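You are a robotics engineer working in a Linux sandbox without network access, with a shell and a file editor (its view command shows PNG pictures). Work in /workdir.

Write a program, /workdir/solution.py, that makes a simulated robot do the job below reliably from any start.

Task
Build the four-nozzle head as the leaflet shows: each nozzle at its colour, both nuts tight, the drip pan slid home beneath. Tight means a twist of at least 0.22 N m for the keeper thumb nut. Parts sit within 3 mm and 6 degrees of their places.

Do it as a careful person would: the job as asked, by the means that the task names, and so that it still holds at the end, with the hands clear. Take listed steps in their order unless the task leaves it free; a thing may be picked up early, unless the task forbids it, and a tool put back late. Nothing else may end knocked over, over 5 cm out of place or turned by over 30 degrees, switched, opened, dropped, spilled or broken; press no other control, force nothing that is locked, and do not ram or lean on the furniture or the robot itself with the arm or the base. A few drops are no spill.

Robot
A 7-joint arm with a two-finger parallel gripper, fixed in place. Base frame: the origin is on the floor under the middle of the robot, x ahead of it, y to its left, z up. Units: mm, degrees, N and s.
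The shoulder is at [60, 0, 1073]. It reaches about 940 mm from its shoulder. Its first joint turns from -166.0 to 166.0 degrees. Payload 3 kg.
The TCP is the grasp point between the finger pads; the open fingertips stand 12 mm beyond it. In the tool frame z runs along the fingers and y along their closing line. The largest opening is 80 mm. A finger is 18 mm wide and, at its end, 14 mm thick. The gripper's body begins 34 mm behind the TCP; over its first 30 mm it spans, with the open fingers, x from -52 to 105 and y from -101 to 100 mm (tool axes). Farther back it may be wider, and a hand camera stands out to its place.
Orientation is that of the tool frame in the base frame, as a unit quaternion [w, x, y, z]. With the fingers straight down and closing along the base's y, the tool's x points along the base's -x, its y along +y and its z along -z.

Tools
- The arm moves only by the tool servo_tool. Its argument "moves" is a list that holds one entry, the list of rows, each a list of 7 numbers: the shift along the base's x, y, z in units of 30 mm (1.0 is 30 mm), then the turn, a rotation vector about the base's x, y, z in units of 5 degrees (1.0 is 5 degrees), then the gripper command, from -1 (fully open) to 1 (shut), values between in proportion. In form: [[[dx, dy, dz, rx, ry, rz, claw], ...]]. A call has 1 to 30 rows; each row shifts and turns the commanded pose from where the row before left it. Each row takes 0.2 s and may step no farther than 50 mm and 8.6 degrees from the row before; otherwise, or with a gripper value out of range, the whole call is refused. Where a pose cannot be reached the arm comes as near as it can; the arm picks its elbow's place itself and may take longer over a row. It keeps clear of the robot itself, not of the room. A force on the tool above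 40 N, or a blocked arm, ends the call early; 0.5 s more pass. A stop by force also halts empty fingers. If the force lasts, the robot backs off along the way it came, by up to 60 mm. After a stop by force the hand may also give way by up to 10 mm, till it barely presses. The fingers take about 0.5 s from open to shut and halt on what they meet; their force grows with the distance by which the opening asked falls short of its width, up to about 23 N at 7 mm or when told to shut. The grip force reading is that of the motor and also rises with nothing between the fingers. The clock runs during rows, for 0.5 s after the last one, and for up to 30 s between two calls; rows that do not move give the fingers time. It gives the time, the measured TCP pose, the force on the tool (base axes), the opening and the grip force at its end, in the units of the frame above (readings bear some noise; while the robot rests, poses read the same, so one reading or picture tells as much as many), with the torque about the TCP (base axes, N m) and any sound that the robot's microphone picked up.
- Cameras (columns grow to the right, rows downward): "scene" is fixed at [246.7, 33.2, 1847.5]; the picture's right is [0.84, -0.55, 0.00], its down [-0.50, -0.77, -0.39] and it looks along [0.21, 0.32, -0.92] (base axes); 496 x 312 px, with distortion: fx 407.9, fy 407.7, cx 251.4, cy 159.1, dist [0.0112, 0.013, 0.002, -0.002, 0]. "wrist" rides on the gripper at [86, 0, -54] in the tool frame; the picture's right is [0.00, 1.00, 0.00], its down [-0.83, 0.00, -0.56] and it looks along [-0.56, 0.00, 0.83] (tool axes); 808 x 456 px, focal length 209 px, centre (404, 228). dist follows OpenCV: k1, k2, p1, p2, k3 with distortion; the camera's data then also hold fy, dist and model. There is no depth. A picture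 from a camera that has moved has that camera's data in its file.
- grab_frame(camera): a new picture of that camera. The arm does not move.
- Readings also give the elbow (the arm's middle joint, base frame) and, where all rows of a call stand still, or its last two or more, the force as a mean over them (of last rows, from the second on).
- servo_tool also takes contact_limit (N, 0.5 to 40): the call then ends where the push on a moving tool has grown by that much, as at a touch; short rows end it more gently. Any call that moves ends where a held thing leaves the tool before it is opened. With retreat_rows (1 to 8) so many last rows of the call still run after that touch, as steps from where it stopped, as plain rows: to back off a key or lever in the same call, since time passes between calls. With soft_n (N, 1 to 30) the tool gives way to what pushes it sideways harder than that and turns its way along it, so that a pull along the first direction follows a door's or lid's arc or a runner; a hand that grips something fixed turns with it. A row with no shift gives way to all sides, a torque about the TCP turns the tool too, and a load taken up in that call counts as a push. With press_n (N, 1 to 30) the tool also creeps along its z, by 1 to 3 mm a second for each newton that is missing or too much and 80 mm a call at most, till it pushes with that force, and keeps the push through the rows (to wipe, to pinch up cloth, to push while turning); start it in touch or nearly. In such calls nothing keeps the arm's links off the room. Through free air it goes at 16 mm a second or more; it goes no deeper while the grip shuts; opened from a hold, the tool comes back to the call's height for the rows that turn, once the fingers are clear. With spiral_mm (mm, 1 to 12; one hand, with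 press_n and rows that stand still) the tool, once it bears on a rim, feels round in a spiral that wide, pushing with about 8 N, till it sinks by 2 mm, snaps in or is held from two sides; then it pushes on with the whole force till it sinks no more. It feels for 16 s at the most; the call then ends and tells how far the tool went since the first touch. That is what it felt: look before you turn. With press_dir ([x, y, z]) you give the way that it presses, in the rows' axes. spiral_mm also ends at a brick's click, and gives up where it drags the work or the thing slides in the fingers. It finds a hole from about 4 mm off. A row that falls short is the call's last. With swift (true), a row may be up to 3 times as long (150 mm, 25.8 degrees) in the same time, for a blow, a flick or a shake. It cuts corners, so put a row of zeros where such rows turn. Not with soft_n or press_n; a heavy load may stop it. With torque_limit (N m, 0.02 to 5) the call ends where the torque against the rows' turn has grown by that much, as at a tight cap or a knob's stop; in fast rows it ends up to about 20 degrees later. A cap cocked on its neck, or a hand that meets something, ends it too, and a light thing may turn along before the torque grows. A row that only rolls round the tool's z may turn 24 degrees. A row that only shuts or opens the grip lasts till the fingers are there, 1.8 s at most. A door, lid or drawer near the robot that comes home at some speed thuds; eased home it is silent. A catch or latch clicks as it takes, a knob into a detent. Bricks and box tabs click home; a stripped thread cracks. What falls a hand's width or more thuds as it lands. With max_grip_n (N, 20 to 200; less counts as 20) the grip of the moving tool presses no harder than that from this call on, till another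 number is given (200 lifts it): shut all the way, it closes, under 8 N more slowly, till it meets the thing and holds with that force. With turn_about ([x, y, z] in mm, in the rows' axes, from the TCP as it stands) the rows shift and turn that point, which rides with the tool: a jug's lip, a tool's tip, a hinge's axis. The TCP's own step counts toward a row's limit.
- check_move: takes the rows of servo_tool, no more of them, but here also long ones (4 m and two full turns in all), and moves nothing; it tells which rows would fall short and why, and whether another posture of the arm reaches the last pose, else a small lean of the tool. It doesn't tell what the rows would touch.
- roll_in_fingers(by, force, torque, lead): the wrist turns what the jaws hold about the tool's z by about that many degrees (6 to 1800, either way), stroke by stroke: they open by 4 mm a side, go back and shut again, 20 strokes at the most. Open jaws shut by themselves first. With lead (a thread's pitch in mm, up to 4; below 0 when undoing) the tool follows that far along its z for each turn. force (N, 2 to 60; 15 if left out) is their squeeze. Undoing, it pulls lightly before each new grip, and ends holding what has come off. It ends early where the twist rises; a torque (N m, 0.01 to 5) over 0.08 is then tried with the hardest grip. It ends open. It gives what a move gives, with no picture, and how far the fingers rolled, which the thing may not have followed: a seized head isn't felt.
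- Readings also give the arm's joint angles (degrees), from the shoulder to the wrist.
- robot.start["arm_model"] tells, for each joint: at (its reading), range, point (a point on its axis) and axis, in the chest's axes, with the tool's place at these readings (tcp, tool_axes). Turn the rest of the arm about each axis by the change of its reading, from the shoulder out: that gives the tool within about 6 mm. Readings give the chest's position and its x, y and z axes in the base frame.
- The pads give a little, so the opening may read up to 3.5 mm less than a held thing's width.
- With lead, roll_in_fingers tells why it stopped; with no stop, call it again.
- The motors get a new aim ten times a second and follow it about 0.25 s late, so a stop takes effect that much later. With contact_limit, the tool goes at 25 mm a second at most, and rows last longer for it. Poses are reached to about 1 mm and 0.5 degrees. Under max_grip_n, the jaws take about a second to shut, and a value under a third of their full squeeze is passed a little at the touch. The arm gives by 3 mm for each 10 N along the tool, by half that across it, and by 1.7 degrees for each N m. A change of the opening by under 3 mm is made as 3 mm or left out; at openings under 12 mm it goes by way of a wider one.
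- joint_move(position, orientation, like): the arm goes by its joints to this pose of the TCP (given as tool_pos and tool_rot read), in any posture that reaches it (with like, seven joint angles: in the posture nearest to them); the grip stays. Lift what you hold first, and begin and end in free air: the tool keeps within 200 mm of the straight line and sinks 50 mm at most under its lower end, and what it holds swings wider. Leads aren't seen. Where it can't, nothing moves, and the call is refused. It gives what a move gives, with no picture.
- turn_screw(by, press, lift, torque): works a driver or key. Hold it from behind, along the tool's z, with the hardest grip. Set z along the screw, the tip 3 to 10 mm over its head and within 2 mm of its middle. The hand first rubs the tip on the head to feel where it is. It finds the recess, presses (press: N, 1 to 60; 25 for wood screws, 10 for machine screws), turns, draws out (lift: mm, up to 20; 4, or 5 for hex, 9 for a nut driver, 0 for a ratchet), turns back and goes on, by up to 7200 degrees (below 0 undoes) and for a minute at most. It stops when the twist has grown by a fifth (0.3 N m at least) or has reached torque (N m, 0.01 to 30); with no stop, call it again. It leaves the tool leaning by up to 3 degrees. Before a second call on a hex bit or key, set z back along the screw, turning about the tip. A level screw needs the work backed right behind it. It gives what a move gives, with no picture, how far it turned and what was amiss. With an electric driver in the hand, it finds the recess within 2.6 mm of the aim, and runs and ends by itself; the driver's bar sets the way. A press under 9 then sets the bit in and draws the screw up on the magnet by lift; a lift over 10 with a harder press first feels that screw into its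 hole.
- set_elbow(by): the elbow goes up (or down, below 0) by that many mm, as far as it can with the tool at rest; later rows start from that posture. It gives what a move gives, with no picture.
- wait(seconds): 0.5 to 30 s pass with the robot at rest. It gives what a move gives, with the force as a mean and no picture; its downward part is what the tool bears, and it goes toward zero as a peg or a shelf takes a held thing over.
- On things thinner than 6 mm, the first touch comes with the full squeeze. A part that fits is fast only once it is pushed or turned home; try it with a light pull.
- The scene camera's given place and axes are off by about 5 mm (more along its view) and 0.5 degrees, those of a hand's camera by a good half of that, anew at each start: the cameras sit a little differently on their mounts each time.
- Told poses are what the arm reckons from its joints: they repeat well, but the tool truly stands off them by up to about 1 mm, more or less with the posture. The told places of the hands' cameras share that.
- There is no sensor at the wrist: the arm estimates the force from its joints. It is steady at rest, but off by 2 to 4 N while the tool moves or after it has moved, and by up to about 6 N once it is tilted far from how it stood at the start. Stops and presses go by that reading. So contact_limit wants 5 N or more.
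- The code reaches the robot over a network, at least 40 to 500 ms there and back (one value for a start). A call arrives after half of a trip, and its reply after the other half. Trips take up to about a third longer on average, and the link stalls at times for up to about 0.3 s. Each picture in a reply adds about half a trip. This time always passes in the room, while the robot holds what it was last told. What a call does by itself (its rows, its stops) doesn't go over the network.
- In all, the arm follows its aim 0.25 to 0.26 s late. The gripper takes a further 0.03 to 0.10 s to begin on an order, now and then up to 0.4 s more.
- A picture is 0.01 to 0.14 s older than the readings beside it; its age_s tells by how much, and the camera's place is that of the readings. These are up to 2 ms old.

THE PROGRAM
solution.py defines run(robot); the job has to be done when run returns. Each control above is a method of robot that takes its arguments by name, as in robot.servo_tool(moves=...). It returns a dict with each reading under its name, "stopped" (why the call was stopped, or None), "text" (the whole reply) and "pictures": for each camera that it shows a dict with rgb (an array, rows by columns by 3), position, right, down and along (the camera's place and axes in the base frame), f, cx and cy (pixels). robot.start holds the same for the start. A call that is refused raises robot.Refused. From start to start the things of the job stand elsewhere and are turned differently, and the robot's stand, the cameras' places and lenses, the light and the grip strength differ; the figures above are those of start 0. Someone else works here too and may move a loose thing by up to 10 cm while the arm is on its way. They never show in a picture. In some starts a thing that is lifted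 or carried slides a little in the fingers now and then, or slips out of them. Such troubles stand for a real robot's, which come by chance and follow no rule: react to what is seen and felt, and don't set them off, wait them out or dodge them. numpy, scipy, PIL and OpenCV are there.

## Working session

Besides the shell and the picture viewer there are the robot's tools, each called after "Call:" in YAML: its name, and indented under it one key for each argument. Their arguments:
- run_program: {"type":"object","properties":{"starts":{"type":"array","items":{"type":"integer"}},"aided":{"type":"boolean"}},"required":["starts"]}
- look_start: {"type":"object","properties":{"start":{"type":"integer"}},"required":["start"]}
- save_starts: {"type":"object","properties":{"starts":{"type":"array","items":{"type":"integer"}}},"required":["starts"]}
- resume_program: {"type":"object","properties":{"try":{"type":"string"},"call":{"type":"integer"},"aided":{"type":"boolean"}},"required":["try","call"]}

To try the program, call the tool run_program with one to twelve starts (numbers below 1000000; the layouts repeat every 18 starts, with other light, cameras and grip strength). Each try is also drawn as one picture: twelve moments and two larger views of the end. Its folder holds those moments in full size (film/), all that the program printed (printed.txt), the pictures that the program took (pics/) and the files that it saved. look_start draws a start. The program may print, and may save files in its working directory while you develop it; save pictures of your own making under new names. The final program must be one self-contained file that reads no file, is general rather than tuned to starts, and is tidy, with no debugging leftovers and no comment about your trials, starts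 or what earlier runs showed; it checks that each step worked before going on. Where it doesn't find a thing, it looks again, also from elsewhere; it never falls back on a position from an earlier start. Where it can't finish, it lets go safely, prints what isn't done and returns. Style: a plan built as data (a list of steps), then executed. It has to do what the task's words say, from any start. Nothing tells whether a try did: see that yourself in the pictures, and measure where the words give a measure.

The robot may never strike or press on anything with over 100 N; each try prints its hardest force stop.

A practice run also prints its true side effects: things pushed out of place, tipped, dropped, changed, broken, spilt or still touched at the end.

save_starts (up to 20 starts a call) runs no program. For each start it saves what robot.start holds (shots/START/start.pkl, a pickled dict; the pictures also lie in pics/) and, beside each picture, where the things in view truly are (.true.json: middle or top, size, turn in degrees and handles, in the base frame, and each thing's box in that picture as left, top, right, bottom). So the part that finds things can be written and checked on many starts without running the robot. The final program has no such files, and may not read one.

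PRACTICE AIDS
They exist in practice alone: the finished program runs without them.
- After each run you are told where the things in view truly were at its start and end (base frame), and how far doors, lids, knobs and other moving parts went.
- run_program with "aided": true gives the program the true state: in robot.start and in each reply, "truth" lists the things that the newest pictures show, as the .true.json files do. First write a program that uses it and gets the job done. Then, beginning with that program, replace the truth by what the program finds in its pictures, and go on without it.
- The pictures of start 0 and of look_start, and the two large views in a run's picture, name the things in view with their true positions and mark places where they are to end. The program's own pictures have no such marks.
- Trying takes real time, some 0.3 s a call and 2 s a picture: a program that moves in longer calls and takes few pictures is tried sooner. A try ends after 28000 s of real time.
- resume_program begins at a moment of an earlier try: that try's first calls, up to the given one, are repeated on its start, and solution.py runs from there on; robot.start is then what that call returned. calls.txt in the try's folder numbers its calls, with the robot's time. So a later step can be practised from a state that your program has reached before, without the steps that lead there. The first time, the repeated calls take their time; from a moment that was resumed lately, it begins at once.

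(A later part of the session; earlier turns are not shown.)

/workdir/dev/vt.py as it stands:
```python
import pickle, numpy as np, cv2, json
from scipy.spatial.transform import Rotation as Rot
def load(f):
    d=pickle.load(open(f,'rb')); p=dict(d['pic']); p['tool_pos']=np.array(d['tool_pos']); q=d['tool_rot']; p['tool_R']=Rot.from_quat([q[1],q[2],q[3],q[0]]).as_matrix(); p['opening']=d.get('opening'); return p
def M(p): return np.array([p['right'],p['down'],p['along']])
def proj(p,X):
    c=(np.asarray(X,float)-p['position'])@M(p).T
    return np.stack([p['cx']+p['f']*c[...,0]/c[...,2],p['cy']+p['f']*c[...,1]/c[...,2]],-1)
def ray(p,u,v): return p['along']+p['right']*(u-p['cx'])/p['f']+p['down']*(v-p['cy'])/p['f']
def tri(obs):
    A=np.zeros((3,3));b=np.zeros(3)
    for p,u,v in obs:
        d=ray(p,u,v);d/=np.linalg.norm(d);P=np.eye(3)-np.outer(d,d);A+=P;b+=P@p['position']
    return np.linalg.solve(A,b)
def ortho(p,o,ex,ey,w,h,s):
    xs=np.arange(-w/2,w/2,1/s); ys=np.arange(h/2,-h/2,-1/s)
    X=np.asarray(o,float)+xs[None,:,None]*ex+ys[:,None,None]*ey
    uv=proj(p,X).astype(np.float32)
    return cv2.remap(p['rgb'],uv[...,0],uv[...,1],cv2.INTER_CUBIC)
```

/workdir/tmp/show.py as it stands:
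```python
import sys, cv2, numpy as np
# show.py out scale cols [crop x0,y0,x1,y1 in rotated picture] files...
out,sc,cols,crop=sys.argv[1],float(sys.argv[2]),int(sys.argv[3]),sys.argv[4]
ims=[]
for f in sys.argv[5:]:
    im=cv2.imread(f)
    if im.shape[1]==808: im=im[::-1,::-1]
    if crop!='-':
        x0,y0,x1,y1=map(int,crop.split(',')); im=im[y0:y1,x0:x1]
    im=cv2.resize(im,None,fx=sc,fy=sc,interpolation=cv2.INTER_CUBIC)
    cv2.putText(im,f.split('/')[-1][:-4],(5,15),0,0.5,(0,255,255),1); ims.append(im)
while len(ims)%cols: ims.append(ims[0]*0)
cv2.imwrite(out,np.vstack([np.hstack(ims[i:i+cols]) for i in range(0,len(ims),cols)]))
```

Call:
run_program:
  starts: [0]
  aided: true

```text
start 0: the program ran to its end; ended at 125 s after 105 calls; force stops 0; side effects: none; picture: runs/004_start0/film.png
truly, at the start (base frame, mm): drip pan middle [602.0, 200.0, 751.0], turned 40.0 degrees; guide bush middle [658.0, 88.0, 752.0], turned -140.0 degrees; yellow trial nozzle middle [305.0, 759.0, 812.0], turned -65.0 degrees; guide bush middle [366.0, 363.0, 752.0], turned 90.0 degrees; red trial nozzle middle [263.0, 850.0, 812.0], turned -65.0 degrees; guide bush middle [429.0, 262.0, 752.0], turned -101.0 degrees; green trial nozzle middle [326.0, 714.0, 812.0], turned -65.0 degrees; guide bush middle [575.0, 457.0, 752.0], turned -26.0 degrees; blue trial nozzle middle [284.0, 805.0, 812.0], turned -65.0 degrees; keeper bar middle [169.0, 498.0, 745.0], turned -60.0 degrees; orange spacer middle [747.0, 300.0, 748.0], turned -65.0 degrees; orange spacer middle [810.0, 128.0, 748.0], turned -105.0 degrees; keeper thumb nut middle [798.0, 268.0, 752.0], turned -14.0 degrees; keeper thumb nut middle [849.0, 163.0, 752.0], turned -136.0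 degrees
truly, at the end (base frame, mm): drip pan middle [602.0, 200.0, 751.0], turned 40.0 degrees; guide bush middle [658.0, 88.0, 752.0], turned -140.0 degrees; yellow trial nozzle middle [305.0, 759.0, 812.0], turned -65.0 degrees; guide bush middle [366.0, 363.0, 752.0], turned 90.0 degrees; red trial nozzle middle [263.0, 850.0, 812.0], turned -65.0 degrees; guide bush middle [429.0, 262.0, 752.0], turned -101.0 degrees; green trial nozzle middle [326.0, 714.0, 812.0], turned -65.0 degrees; guide bush middle [575.0, 457.0, 752.0], turned -26.0 degrees; blue trial nozzle middle [284.0, 805.0, 812.0], turned -65.0 degrees; keeper bar middle [169.0, 498.0, 745.0], turned -60.0 degrees; orange spacer middle [747.0, 300.0, 748.0], turned -65.0 degrees; orange spacer middle [810.0, 128.0, 748.0], turned -105.0 degrees; keeper thumb nut middle [798.0, 268.0, 752.0], turned -14.0 degrees; keeper thumb nut middle [849.0, 163.0, 752.0], turned -136.0 degrees; nozzle caddy middle [295.0, 782.0, 780.0], turned -65.0 degrees; checked bin middle [382.0, 1160.0, 777.0], turned -42.0 degrees
.3, 67.8, 48.9]
fr12 [419.4 417.4 875.9] [419.8, 417.2, 875.8] [69.3, 16.2, -18.0, 137.1, 13.0, 12.8, -4.8]
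fr13 [348.7 488.1 875.9] [348.2, 487.9, 875.6] [80.8, 18.4, -19.7, 133.8, 7.9, 14.6, 10.4]
fr14 [490.1 346.7 875.9] [490.8, 347.0, 876.3] [53.4, 16.0, -12.6, 136.4, 18.1, 13.6, -20.5]
keep0 [204.3 518.4 827.2] [204.1, 519.3, 826.4] [73.1, 34.2, -5.5, 106.7, 25.1, 69.5, 22.5]
keep1 [160.9 493.3 836.8] [161.7, 493.0, 837.4] [90.7, 17.3, -11.5, 136.5, 8.0, 26.8, 42.9]
keep2 [163.  505.2 836.8] [162.6, 505.3, 836.7] [107.5, 20.9, -27.1, 133.7, 19.9, 28.7, 114.2]
keep3 [172.2 489.2 836.8] [172.7, 489.1, 836.3] [75.3, 16.8, 1.6, 137.3, -1.6, 25.6, -31.4]
bush0 [464.4 282.4 796.2] [464.9, 283.1, 795.2] [51.1, 36.9, -17.9, 109.6, 13.2, 70.4, -5.5]
bush1 [440.3 268.5 817.6] [440.1, 268.0, 818.5] [56.8, 16.6, -19.1, 143.6, 14.2, 21.1, -4.6]
bush2 [427.9 261.4 819.2] [428.5, 262.4, 819.4] [48.3, 15.1, -7.0, 153.2, 24.0, -3.0, -12.2]
bush3 [437.4 252.  817.6] [437.1, 252.4, 816.8] [81.7, 21.1, -42.2, 143.9, 36.2, 24.3, 57.7]
bush4 [426.7 274.9 817.6] [427.4, 274.6, 816.5] [53.2, 15.8, -14.4, 144.8, 12.0, 20.1, -72.0]
pan0 [633.2 226.2 819.2] [633.6, 226.5, 818.4] [42.5, 54.6, -25.6, 76.1, 9.9, 85.7, -22.8]
pan1 [594.8 194.  848.8] [594.5, 194.3, 849.4] [47.2, 26.1, -26.8, 122.7, 20.1, 35.5, -33.9]
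pan2 [599.6 202.9 840.5] [599.8, 202.5, 841.2] [61.5, 33.4, -40.9, 119.6, 34.6, 39.5, 47.4]
pan3 [604.4 197.1 840.5] [604.0, 197.8, 841.3] [28.7, 25.8, -8.6, 120.7, 7.1, 34.2, -114.9]
pan4 [575.8 231.2 819.2] [575.9, 231.0, 819.1] [68.6, 34.6, -39.1, 125.5, -30.7, 26.3, -67.1]
nut0 [866.4 161.  796.2] [777.8, 208.0, 877.4] [22.9, 75.9, -26.9, 24.4, 24.2, 97.8, -8.1]
nut1 [840.3 151.5 817.6] [840.2, 151.6, 818.1] [25.1, 73.4, -33.0, 44.1, 33.8, 69.7, -18.9]
nut2 [826.8 146.6 819.2] [826.3, 146.2, 818.8] [32.9, 59.0, -30.1, 76.8, 42.6, 39.1, -31.6]
nut3 [834.5 135.7 817.6] [833.8, 135.8, 817.6] [30.5, 72.2, -42.1, 52.2, 43.5, 68.0, 55.5]
nut4 [827.4 148.1 819.2] [828.1, 147.2, 819.1] [42.6, 73.3, -51.6, 62.3, 40.5, 58.7, 60.3]
noz0 [332.  799.2 923.2] [278.0, 735.5, 972.7] [76.8, 67.9, -22.7, 25.4, 29.4, 97.6, 42.9]
noz1 [301.8 785.2 937.9] [280.5, 737.6, 969.7] [75.8, 65.7, -15.9, 28.9, 22.2, 94.5, 43.5]
noz2 [260.1 765.7 918.3] [260.4, 766.1, 917.4] [98.7, 52.4, -30.4, 72.8, 9.9, 47.5, 50.3]
noz3 [295.  783.8 946.2] [289.7, 780.2, 942.2] [76.8, 70.1, -11.0, 26.3, 9.3, 81.3, -9.3]
noz4 [279.5 815.3 935.9] [289.2, 778.9, 942.5] [77.1, 68.1, -10.6, 29.9, 8.9, 79.9, -9.9]
```

```bash
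cd /workdir; R=runs/004_start0; head -25 $R/printed.txt; python3 tmp/show.py tmp/a.png 2.4 2 220,30,590,220 $R/fing{0,1,2,3,4,5}.png;  python3 tmp/show.py tmp/b.png 1.15 2 - $R/fr{0,1,3,6,7,12}.png
```

```text
dict_keys(['stopped', 'text', 'taken', 'truth', 'pictures'])
-1 80.2 0.1
-0.5 60.0 0.2
0 39.9 0.1
0.5 20.1 0.0
1 0.0 18.3
-1 79.8 0.1
fr0 [456.4 454.4 945. ] [456.4, 454.6, 945.3] [70.9, 19.4, -23.2, 113.9, 10.0, 48.8, -2.8]
fr1 [495.8 493.8 907.2] [495.9, 493.5, 907.1] [56.6, 58.7, -17.3, 51.0, 14.1, 106.0, -2.0]
fr2 [425.2 564.6 897.2] [425.1, 564.8, 897.5] [60.4, 64.8, -13.2, 40.4, 16.7, 109.5, 7.0]
fr3 [566.6 423.2 897.2] [566.9, 423.2, 896.6] [50.5, 60.4, -19.8, 50.2, 11.8, 105.4, -10.4]
fr4 [527.1 383.7 945. ] [526.8, 384.0, 945.2] [62.0, 19.5, -23.9, 114.1, 10.6, 48.3, -12.6]
fr5 [385.7 525.1 945. ] [385.6, 524.4, 945.0] [76.0, 21.0, -19.0, 111.1, 8.9, 49.2, 7.3]
fr6 [481.6 450.4 953.3] [482.2, 450.2, 953.7] [55.9, 19.3, -9.7, 111.1, 3.9, 49.5, -91.0]
fr7 [385.  547.  919.8] [384.3, 547.2, 919.5] [79.1, 32.2, -14.9, 97.5, -22.3, 64.3, -56.8]
fr8 [467.  444.4 953.3] [467.4, 444.0, 953.0] [62.6, 17.6, -15.9, 114.2, 6.3, 49.0, -46.9]
fr9 [446.4 465.  953.3] [446.9, 466.3, 953.3] [77.8, 19.8, -29.1, 113.3, 12.3, 49.8, 42.0]
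fr10 [452.4 479.6 953.3] [452.1, 479.1, 953.5] [82.0, 23.1, -33.9, 110.0, 16.5, 51.5, 85.1]
fr11 [549.  383.  919.8] [548.5, 383.2, 920.3] [54.2, 30.2, -26.9, 103.0, 46.3, 67.8, 48.9]
fr12 [419.4 417.4 875.9] [419.8, 417.2, 875.8] [69.3, 16.2, -18.0, 137.1, 13.0, 12.8, -4.8]
fr13 [348.7 488.1 875.9] [348.2, 487.9, 875.6] [80.8, 18.4, -19.7, 133.8, 7.9, 14.6, 10.4]
fr14 [490.1 346.7 875.9] [490.8, 347.0, 876.3] [53.4, 16.0, -12.6, 136.4, 18.1, 13.6, -20.5]
keep0 [204.3 518.4 827.2] [204.1, 519.3, 826.4] [73.1, 34.2, -5.5, 106.7, 25.1, 69.5, 22.5]
keep1 [160.9 493.3 836.8] [161.7, 493.0, 837.4] [90.7, 17.3, -11.5, 136.5, 8.0, 26.8, 42.9]
keep2 [163.  505.2 836.8] [162.6, 505.3, 836.7] [107.5, 20.9, -27.1, 133.7, 19.9, 28.7, 114.2]
```

View /workdir/tmp/a.png

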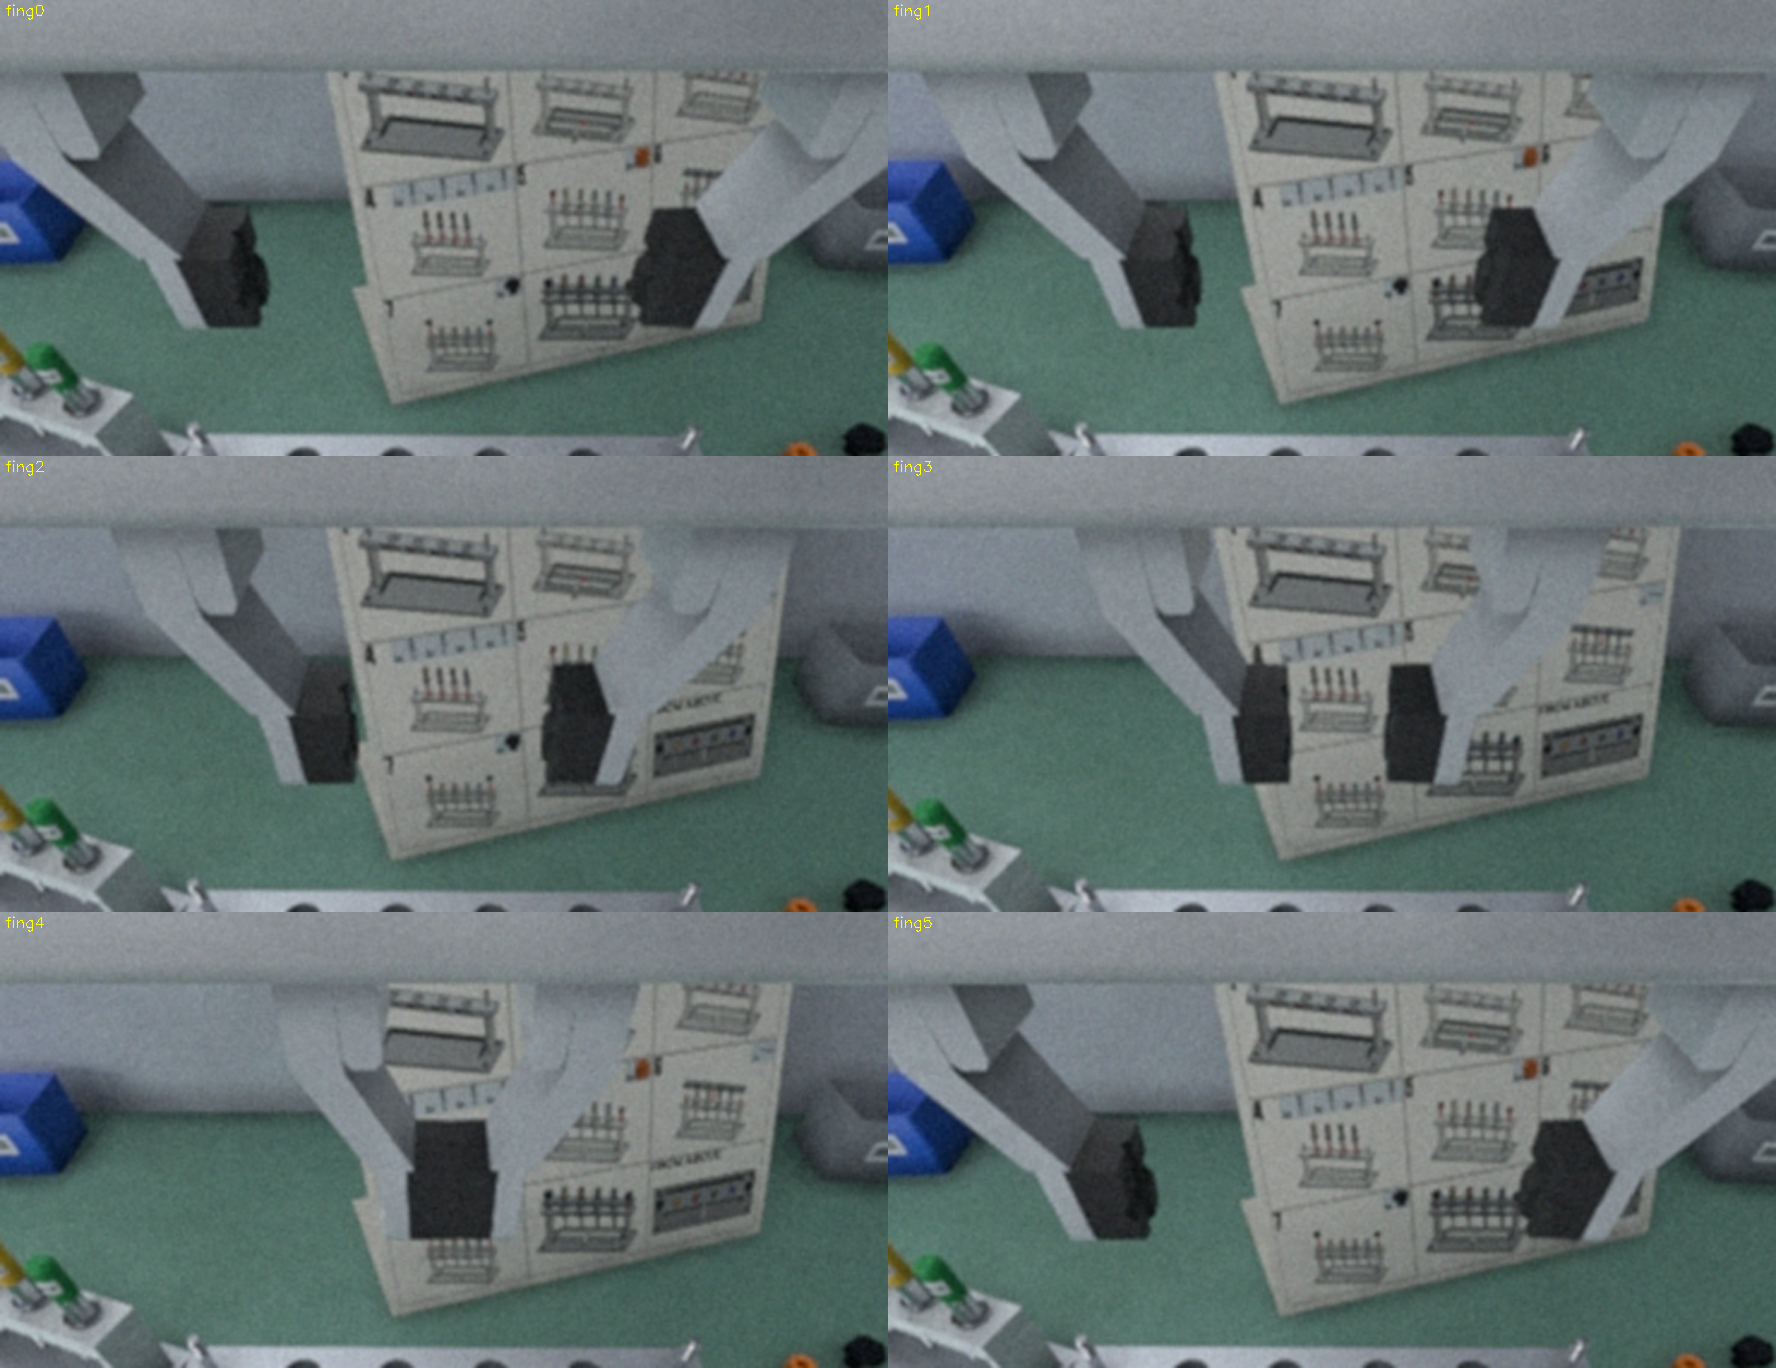

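View /workdir/tmp/b.png

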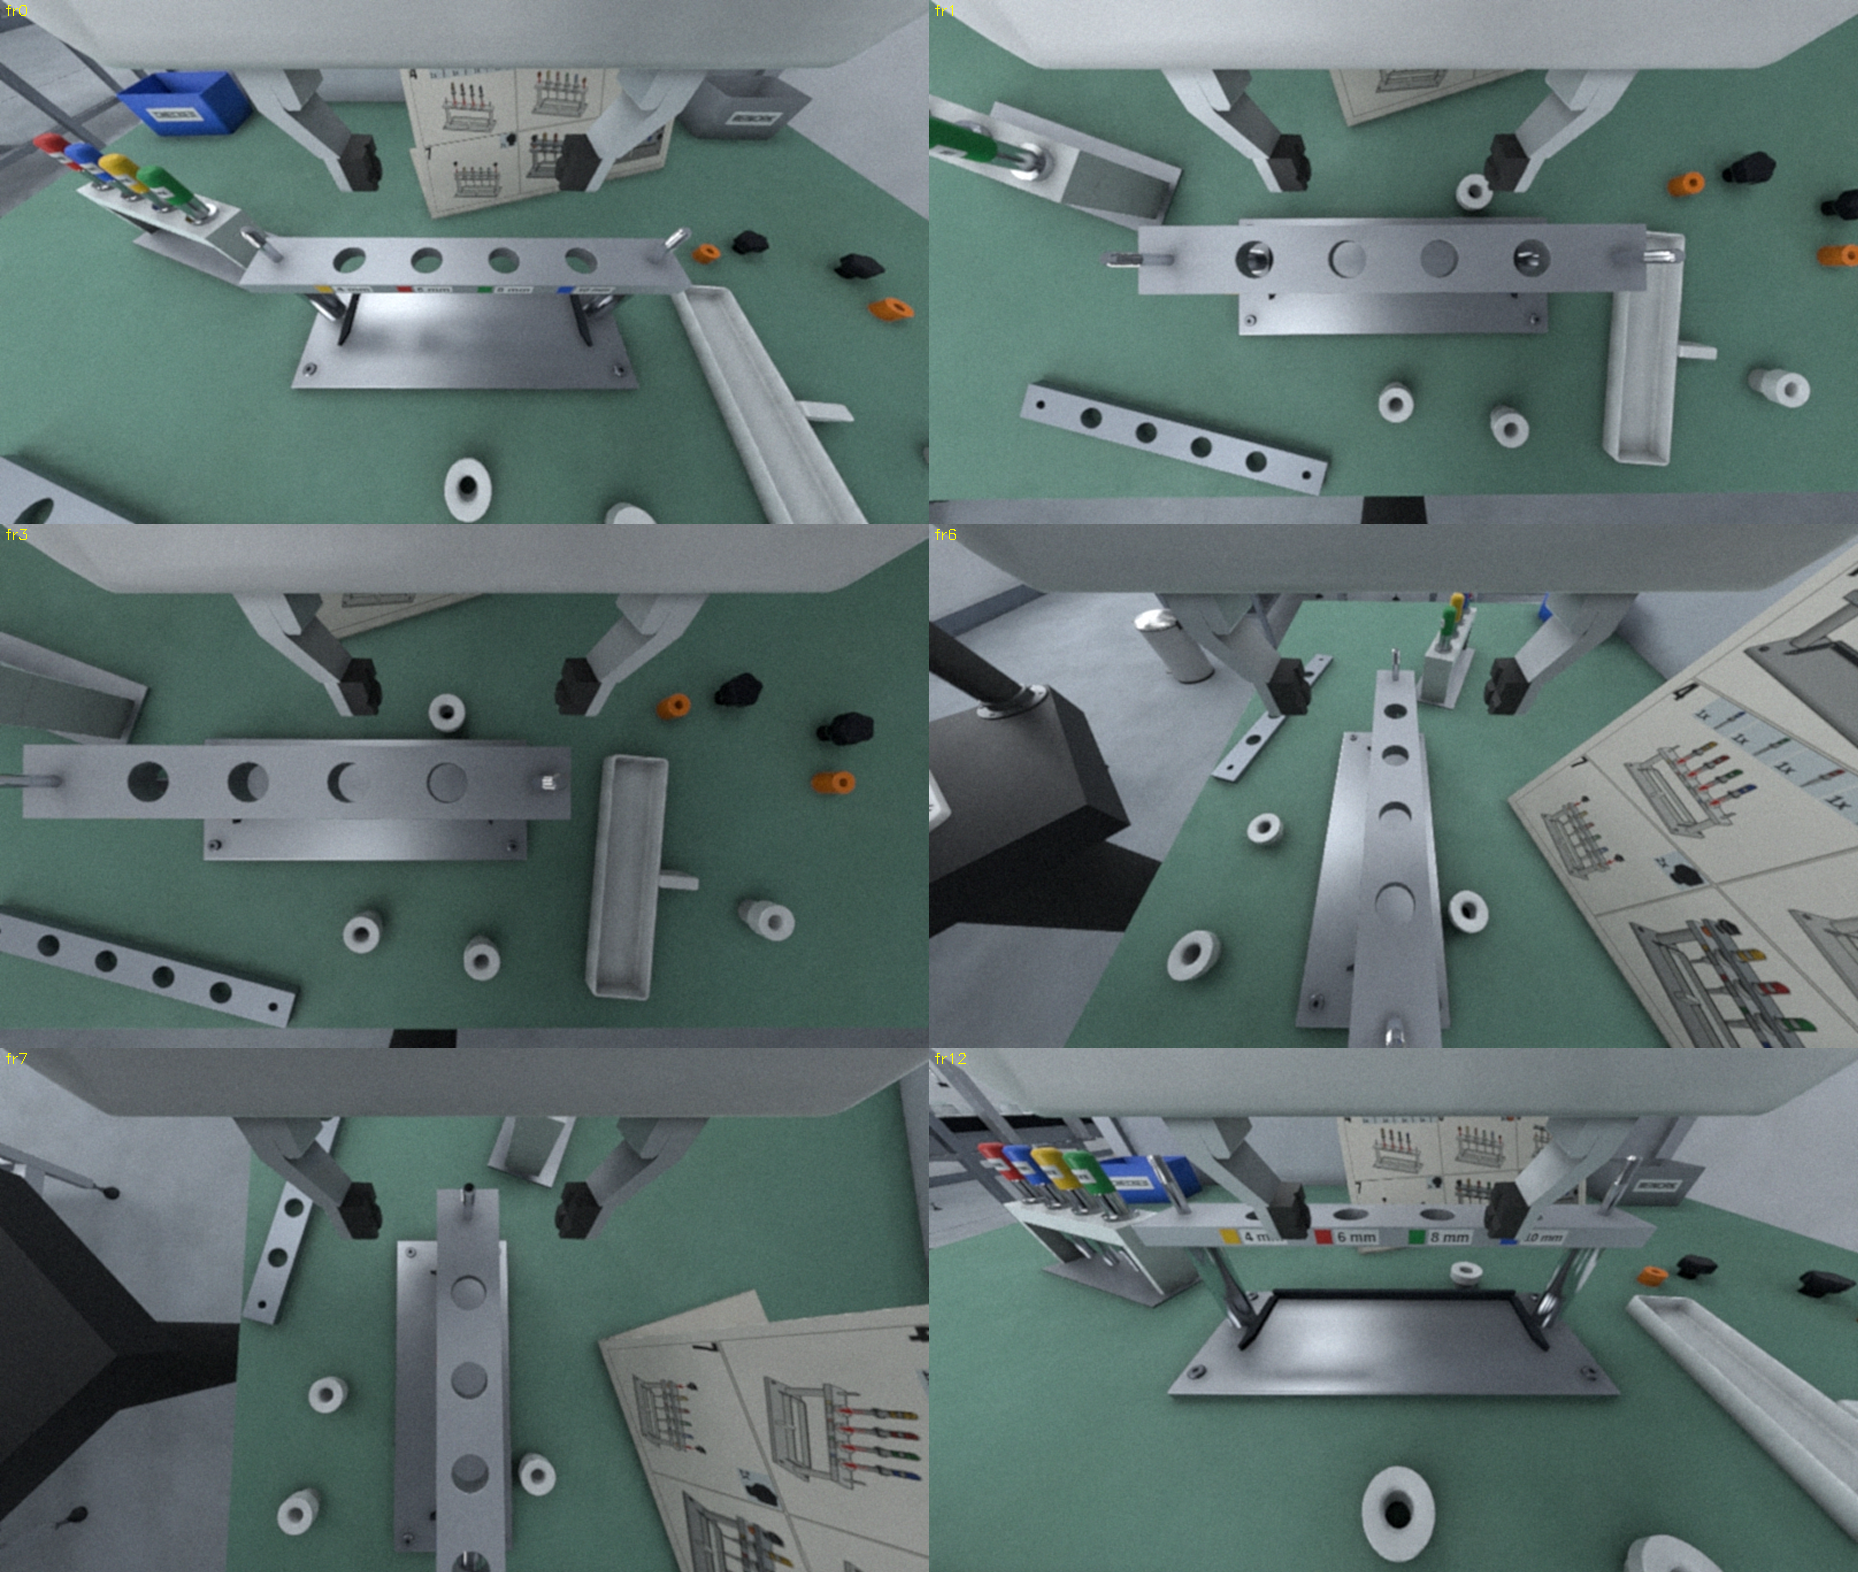

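```bash
cd /workdir; R=runs/004_start0; python3 tmp/show.py tmp/a.png 3 3 304,150,504,310 $R/bush{0,1,2}.png $R/nut{1,2,4}.png;  python3 tmp/show.py tmp/b.png 1.8 2 150,100,660,380 $R/pan{0,2,3,4}.png $R/noz{2,3}.png
```

```text
(no output)
```

View /workdir/tmp/a.png

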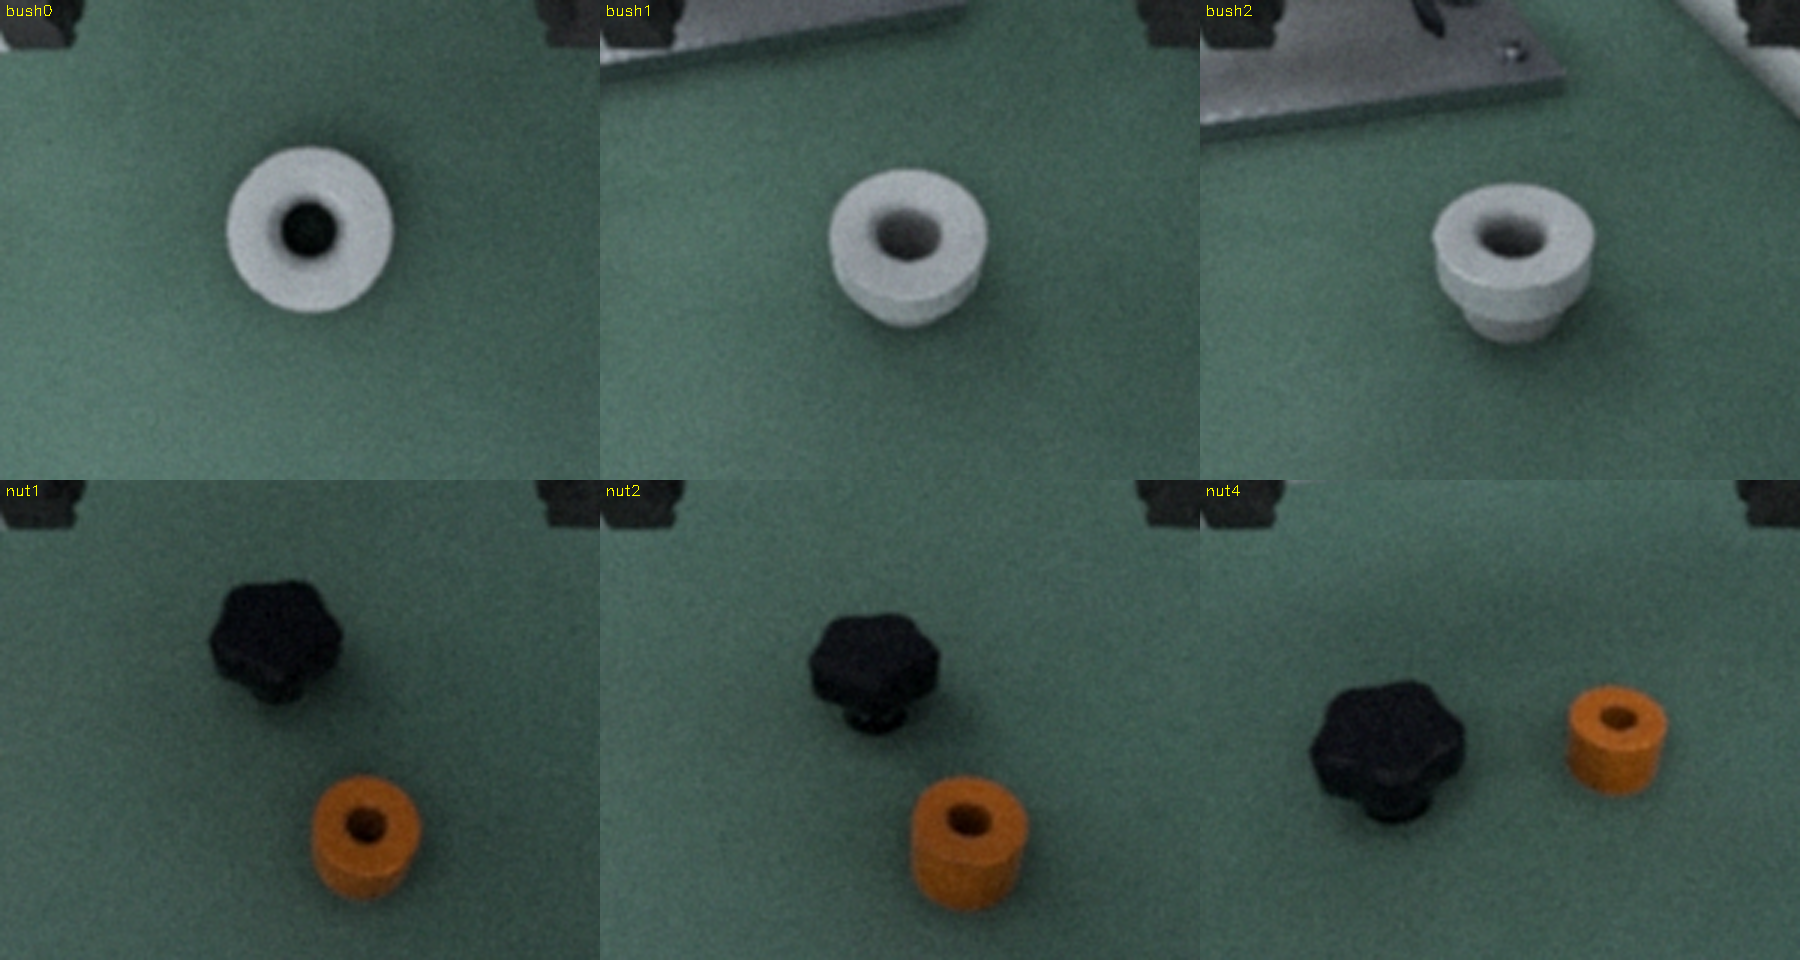

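View /workdir/tmp/b.png

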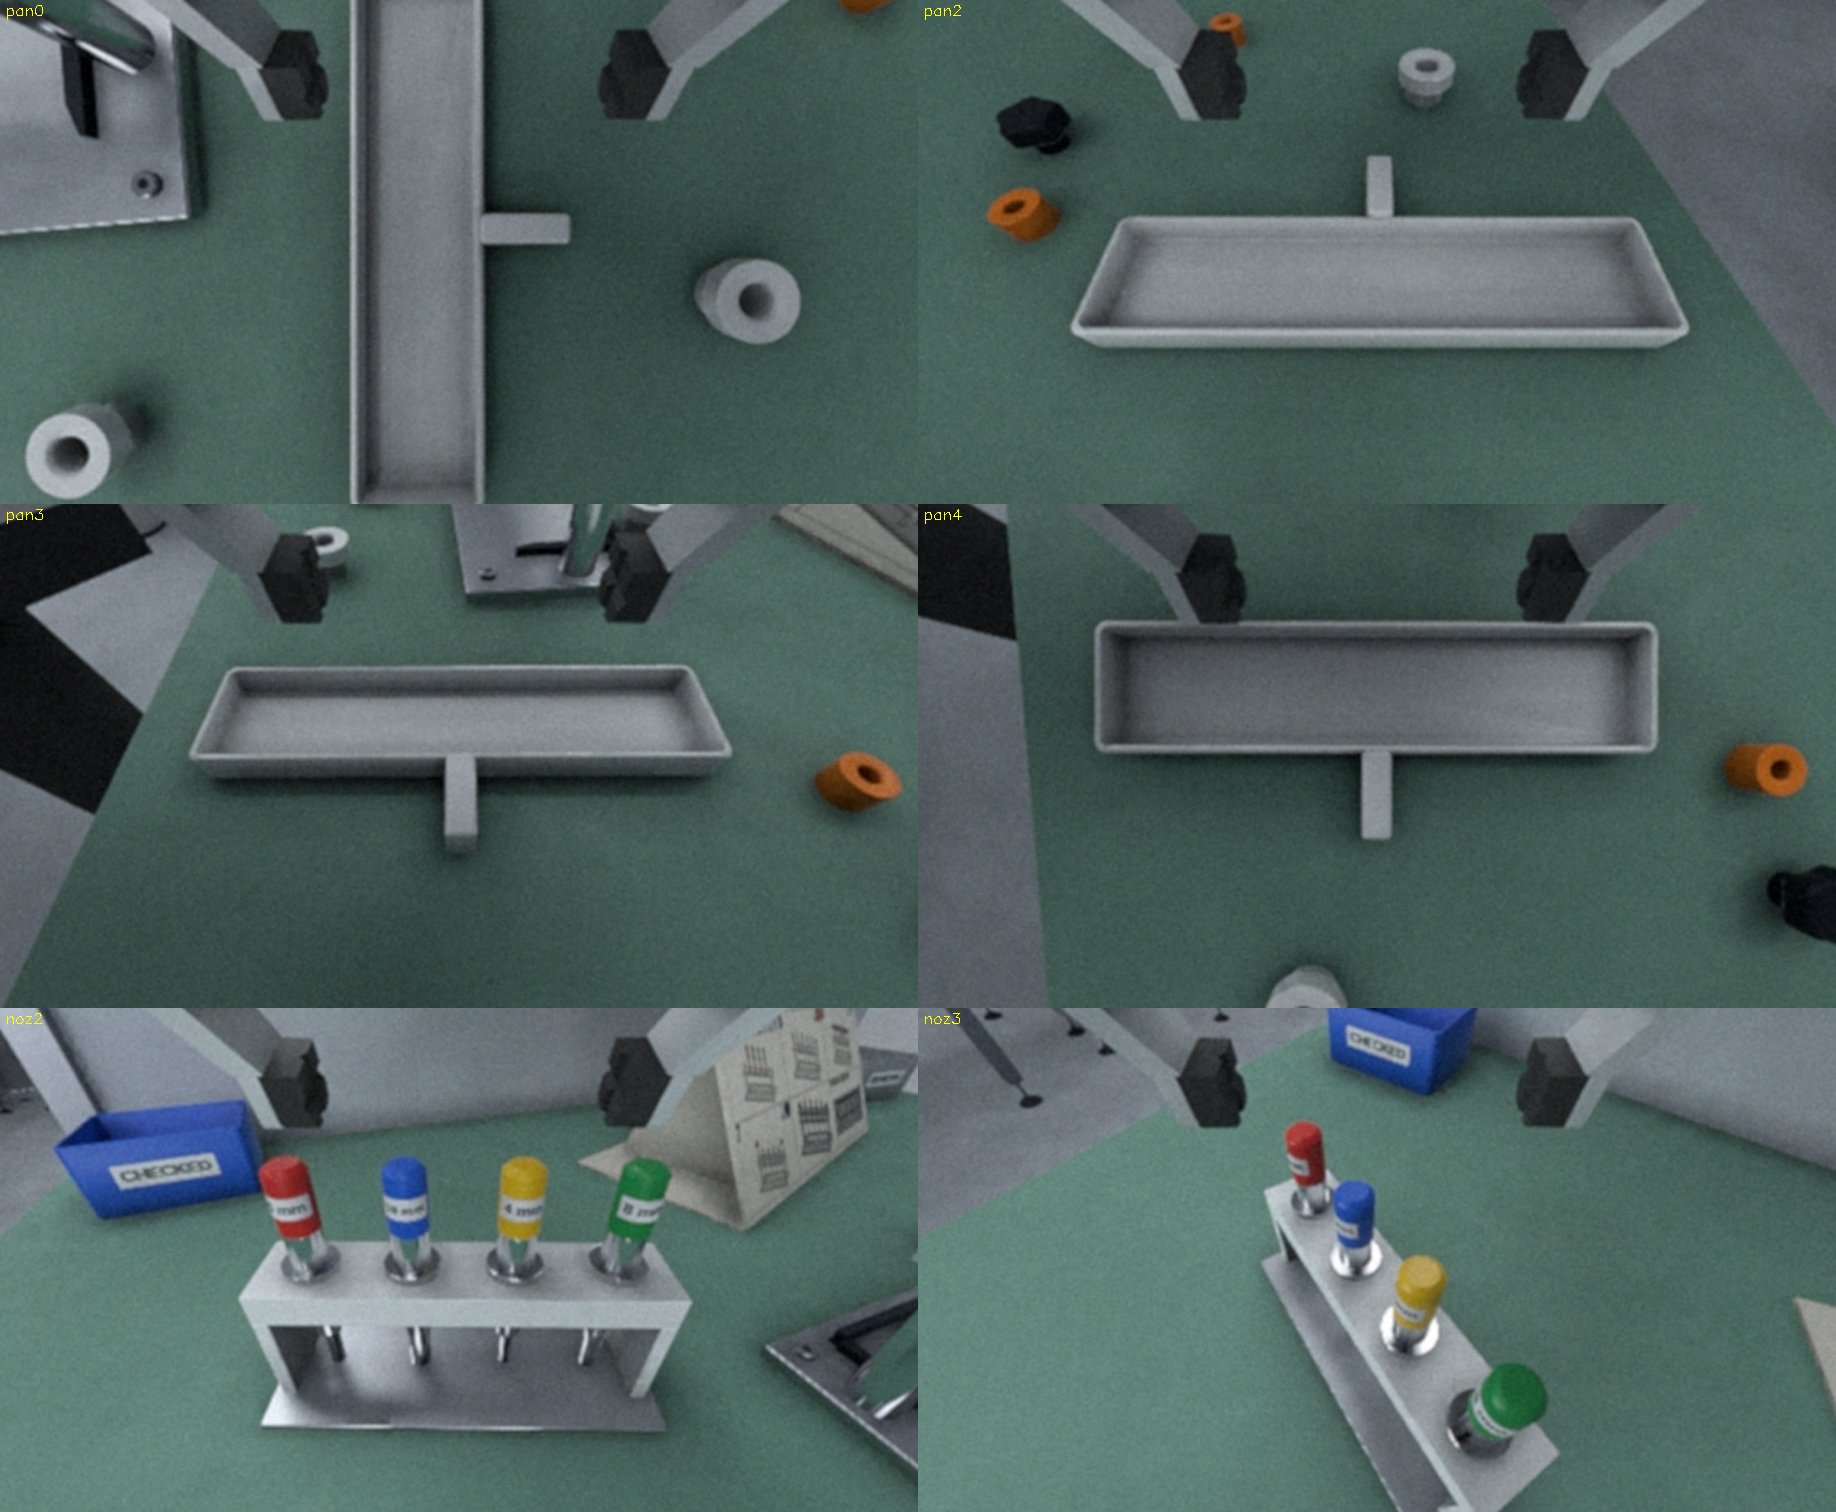

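```bash
cd /workdir; cat > dev/ef.py <<'E'
from vt import *
from scipy.optimize import least_squares
from scipy.ndimage import map_coordinates
def corr(p,c):
    q=dict(p); m=M(p); q['position']=p['position']+m.T@c[:3]
    m2=Rot.from_rotvec(c[3:6],degrees=True).as_matrix()@m
    q['right'],q['down'],q['along']=m2
    if len(c)>6: q['f']=p['f']+c[6]
    return q
def line(a,b,n): 
    t=(np.arange(n)+.5)/n; a=np.array(a,float);b=np.array(b,float)
    return a+t[:,None]*(b-a), np.tile((b-a)/np.linalg.norm(b-a),(n,1))
def circ(c,r,n):
    t=np.arange(n)*2*np.pi/n
    return np.array(c,float)+r*np.c_[np.cos(t),np.sin(t),0*t], np.c_[-np.sin(t),np.cos(t),0*t]
def place(X,x,y,yaw,vec=False):
    R=Rot.from_euler('z',yaw,degrees=True).as_matrix(); return X@R.T+(0 if vec else np.array([x,y,0]))
def handmask(uv):
    u,v=uv[:,0],uv[:,1]
    return (u>4)&(u<803)&(v>4)&(v<388)&~((v>284)&(np.abs(u-404)>70)&(np.abs(u-404)<135+(v-284)*.9))
def search(p,X,T,w):
    if 'g' not in p: p['g']=cv2.GaussianBlur(p['rgb'].astype(np.float32),(0,0),.7)
    uv=proj(p,X); t=proj(p,X+T*.5)-uv; t/=np.linalg.norm(t,axis=1,keepdims=True)+1e-9; n=np.c_[-t[:,1],t[:,0]]
    s=np.arange(-w-.5,w+.51,.25); prof=0
    for k in (-1,0,1):
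        q=(uv[:,None]+s[None,:,None]*n[:,None]+k*t[:,None]).astype(np.float32)
        prof=prof+np.stack([map_coordinates(p['g'][...,c],[q[...,1],q[...,0]],order=1) for c in range(3)],-1)/3
    g=np.linalg.norm(prof[:,4:]-prof[:,:-4],axis=2); ss=s[2:-2]
    g=cv2.GaussianBlur(g,(7,1),1.5)
    i=g.argmax(1); ok=(i>0)&(i<len(ss)-1)&(g.max(1)>7)&handmask(uv)&((X-p['position'])@p['along']>20); i=np.clip(i,1,len(ss)-2); r=np.arange(len(i))
    a,b,c=g[r,i-1],g[r,i],g[r,i+1]; d=ss[i]+.25*.5*(a-c)/(a-2*b+c-1e-9)
    return uv+d[:,None]*n,n,ok
def fit(pics,model,P,free,ws=(5,3,2,1.5),verbose=True):
    names=list(free)
    def cam(Q): return np.array([Q.get('c%d'%i,0.) for i in range(7)])
    for w in ws:
        obs=[]
        for p in pics:
            if 'g' not in p: p['g']=cv2.GaussianBlur(p['rgb'].astype(np.float32),(0,0),.7)
            q=corr(p,cam(P)); X,T,vis=model(P,q); uv,n,ok=search(q,X,T,w); obs.append((uv,n,ok&vis))
        def res(x,split=False):
            Q=dict(P); Q.update(zip(names,x)); out=[]
            for p,(uv,n,ok) in zip(pics,obs):
                q=corr(p,cam(Q)); X,_,_=model(Q,q); out.append(((proj(q,X[ok])-uv[ok])*n[ok]).sum(1))
            return out if split else np.concatenate(out)
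        r=least_squares(res,[P.get(k,0.) for k in names],loss='cauchy',f_scale=max(.3,w/5),max_nfev=12); P=dict(P); P.update(zip(names,r.x))
    if verbose:
        print({k:round(float(P[k]),2) for k in names}); print([(len(e),round(float(np.median(np.abs(e))),2)) for e in res(r.x,True) if len(e)])
    return P
def draw(p,model,P,sc=3,crop=None):
    q=corr(p,np.array([P.get('c%d'%i,0.) for i in range(7)])); X,T,vis=model(P,q); uv=proj(q,X[vis])
    im=cv2.resize(p['rgb'][:,:,::-1],None,fx=sc,fy=sc,interpolation=cv2.INTER_CUBIC)
    for u,v in (uv+.5)*sc-.5:
        if abs(u)<1e4 and abs(v)<1e4: cv2.circle(im,(int(round(u)),int(round(v))),1,(0,0,255),-1)
    return im[::-1,::-1]
E
cat > dev/m1.py <<'E'
from ef import *
R='/workdir/runs/004_start0/'
fr=[load(R+f'fr{i}.pkl') for i in range(15)]; kp=[load(R+f'keep{i}.pkl') for i in range(4)]
def frame(P,q):
    L,W,z=P['L']/2,P['W']/2,P['z']
    E=[line([-L,-W,z],[L,-W,z],40),line([-L,W,z],[L,W,z],40),line([-L,-W,z],[-L,W,z],10),line([L,-W,z],[L,W,z],10)]
    E+=[circ([(i-1.5)*P['p'],0,z],P['r'],24) for i in range(4)]
    l,f,b,h=P['PL']/2,P['PF'],P['PB'],P['PZ']
    E+=[line([-l,f,h],[l,f,h],30),line([-l,f,h],[-l,-30,h],10),line([l,f,h],[l,-30,h],10)]
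    X=place(np.vstack([e[0] for e in E]),P['x'],P['y'],P['yaw']);T=place(np.vstack([e[1] for e in E]),0,0,P['yaw'],True)
    return X,T,np.ones(len(X),bool)
def keeper(P,q):
    L,W,z=P['kL']/2,P['kW']/2,P['kz']
    E=[line([-L,-W,z],[L,-W,z],40),line([-L,W,z],[L,W,z],40),line([-L,-W,z],[-L,W,z],10),line([L,-W,z],[L,W,z],10)]
    E+=[circ([(i-1.5)*P['kp'],0,z],P['kr'],24) for i in range(4)]+[circ([s*P['ks'],0,z],P['ksr'],12) for s in (-1,1)]
    X=place(np.vstack([e[0] for e in E]),P['kx'],P['ky'],P['kyaw']);T=place(np.vstack([e[1] for e in E]),0,0,P['kyaw'],True)
    return X,T,np.ones(len(X),bool)
def both(P,q):
    a,b=frame(P,q),keeper(P,q); return [np.concatenate(x) for x in zip(a,b)]
if __name__=='__main__':
    P=dict(x=467,y=465,yaw=-45,L=320,W=42,z=850,p=58,r=12,PL=324,PF=-75,PB=40,PZ=748,kx=169,ky=498,kyaw=-60,kL=326,kW=36,kz=750,kp=58,kr=12,ks=143,ksr=4.5)
    P=fit(fr+kp,both,P,[k for k in P if k not in('PB',)]+['c%d'%i for i in range(6)],ws=(8,6,4,3,2,1.5))
    P2=fit(fr+kp,both,P,[k for k in P if k not in('PB',)]+['c6'],ws=(1.5,1.5))
    pickle.dump(P,open('/workdir/tmp/P0.pkl','wb'))
    cv2.imwrite('/workdir/tmp/a.png',np.vstack([draw(fr[i],both,P,2) for i in (1,12)]))
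E
cd dev; time python3 m1.py
```

```text
{'x': 466.12, 'y': 465.99, 'yaw': -45.02, 'L': 329.68, 'W': 44.18, 'z': 848.81, 'p': 59.94, 'r': 12.13, 'PL': 328.96, 'PF': -77.85, 'PZ': 747.86, 'kx': 168.9, 'ky': 497.33, 'kyaw': -60.32, 'kL': 325.51, 'kW': 36.37, 'kz': 749.21, 'kp': 59.88, 'kr': 10.96, 'ks': 144.77, 'ksr': 4.28, 'c0': 2.25, 'c1': -1.88, 'c2': -4.97, 'c3': 0.17, 'c4': 0.01, 'c5': -0.03}
[(260, 0.29), (447, 0.18), (456, 0.16), (398, 0.22), (242, 0.18), (269, 0.19), (315, 0.26), (262, 0.18), (444, 0.19), (218, 0.29), (289, 0.17), (254, 0.18), (135, 0.39), (153, 0.27), (162, 0.34), (223, 0.19), (243, 0.26), (198, 0.19), (197, 0.33)]
{'x': 466.13, 'y': 465.98, 'yaw': -45.01, 'L': 329.76, 'W': 44.19, 'z': 848.84, 'p': 59.95, 'r': 12.13, 'PL': 328.86, 'PF': -77.79, 'PZ': 747.68, 'kx': 168.95, 'ky': 497.35, 'kyaw': -60.31, 'kL': 325.63, 'kW': 36.35, 'kz': 749.07, 'kp': 59.92, 'kr': 10.98, 'ks': 144.82, 'ksr': 4.29, 'c0': 2.2, 'c1': -1.89, 'c2': -5.82, 'c3': 0.17, 'c4': -0.01, 'c5': -0.03, 'c6': 0.94}
[(261, 0.28), (445, 0.18), (457, 0.15), (388, 0.23), (242, 0.19), (268, 0.18), (315, 0.29), (263, 0.2), (444, 0.21), (218, 0.27), (289, 0.16), (254, 0.17), (135, 0.34), (176, 0.27), (160, 0.35), (224, 0.16), (243, 0.23), (197, 0.2), (199, 0.31)]
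real	0m14.871s
user	0m19.293s
sys	0m0.179s
```

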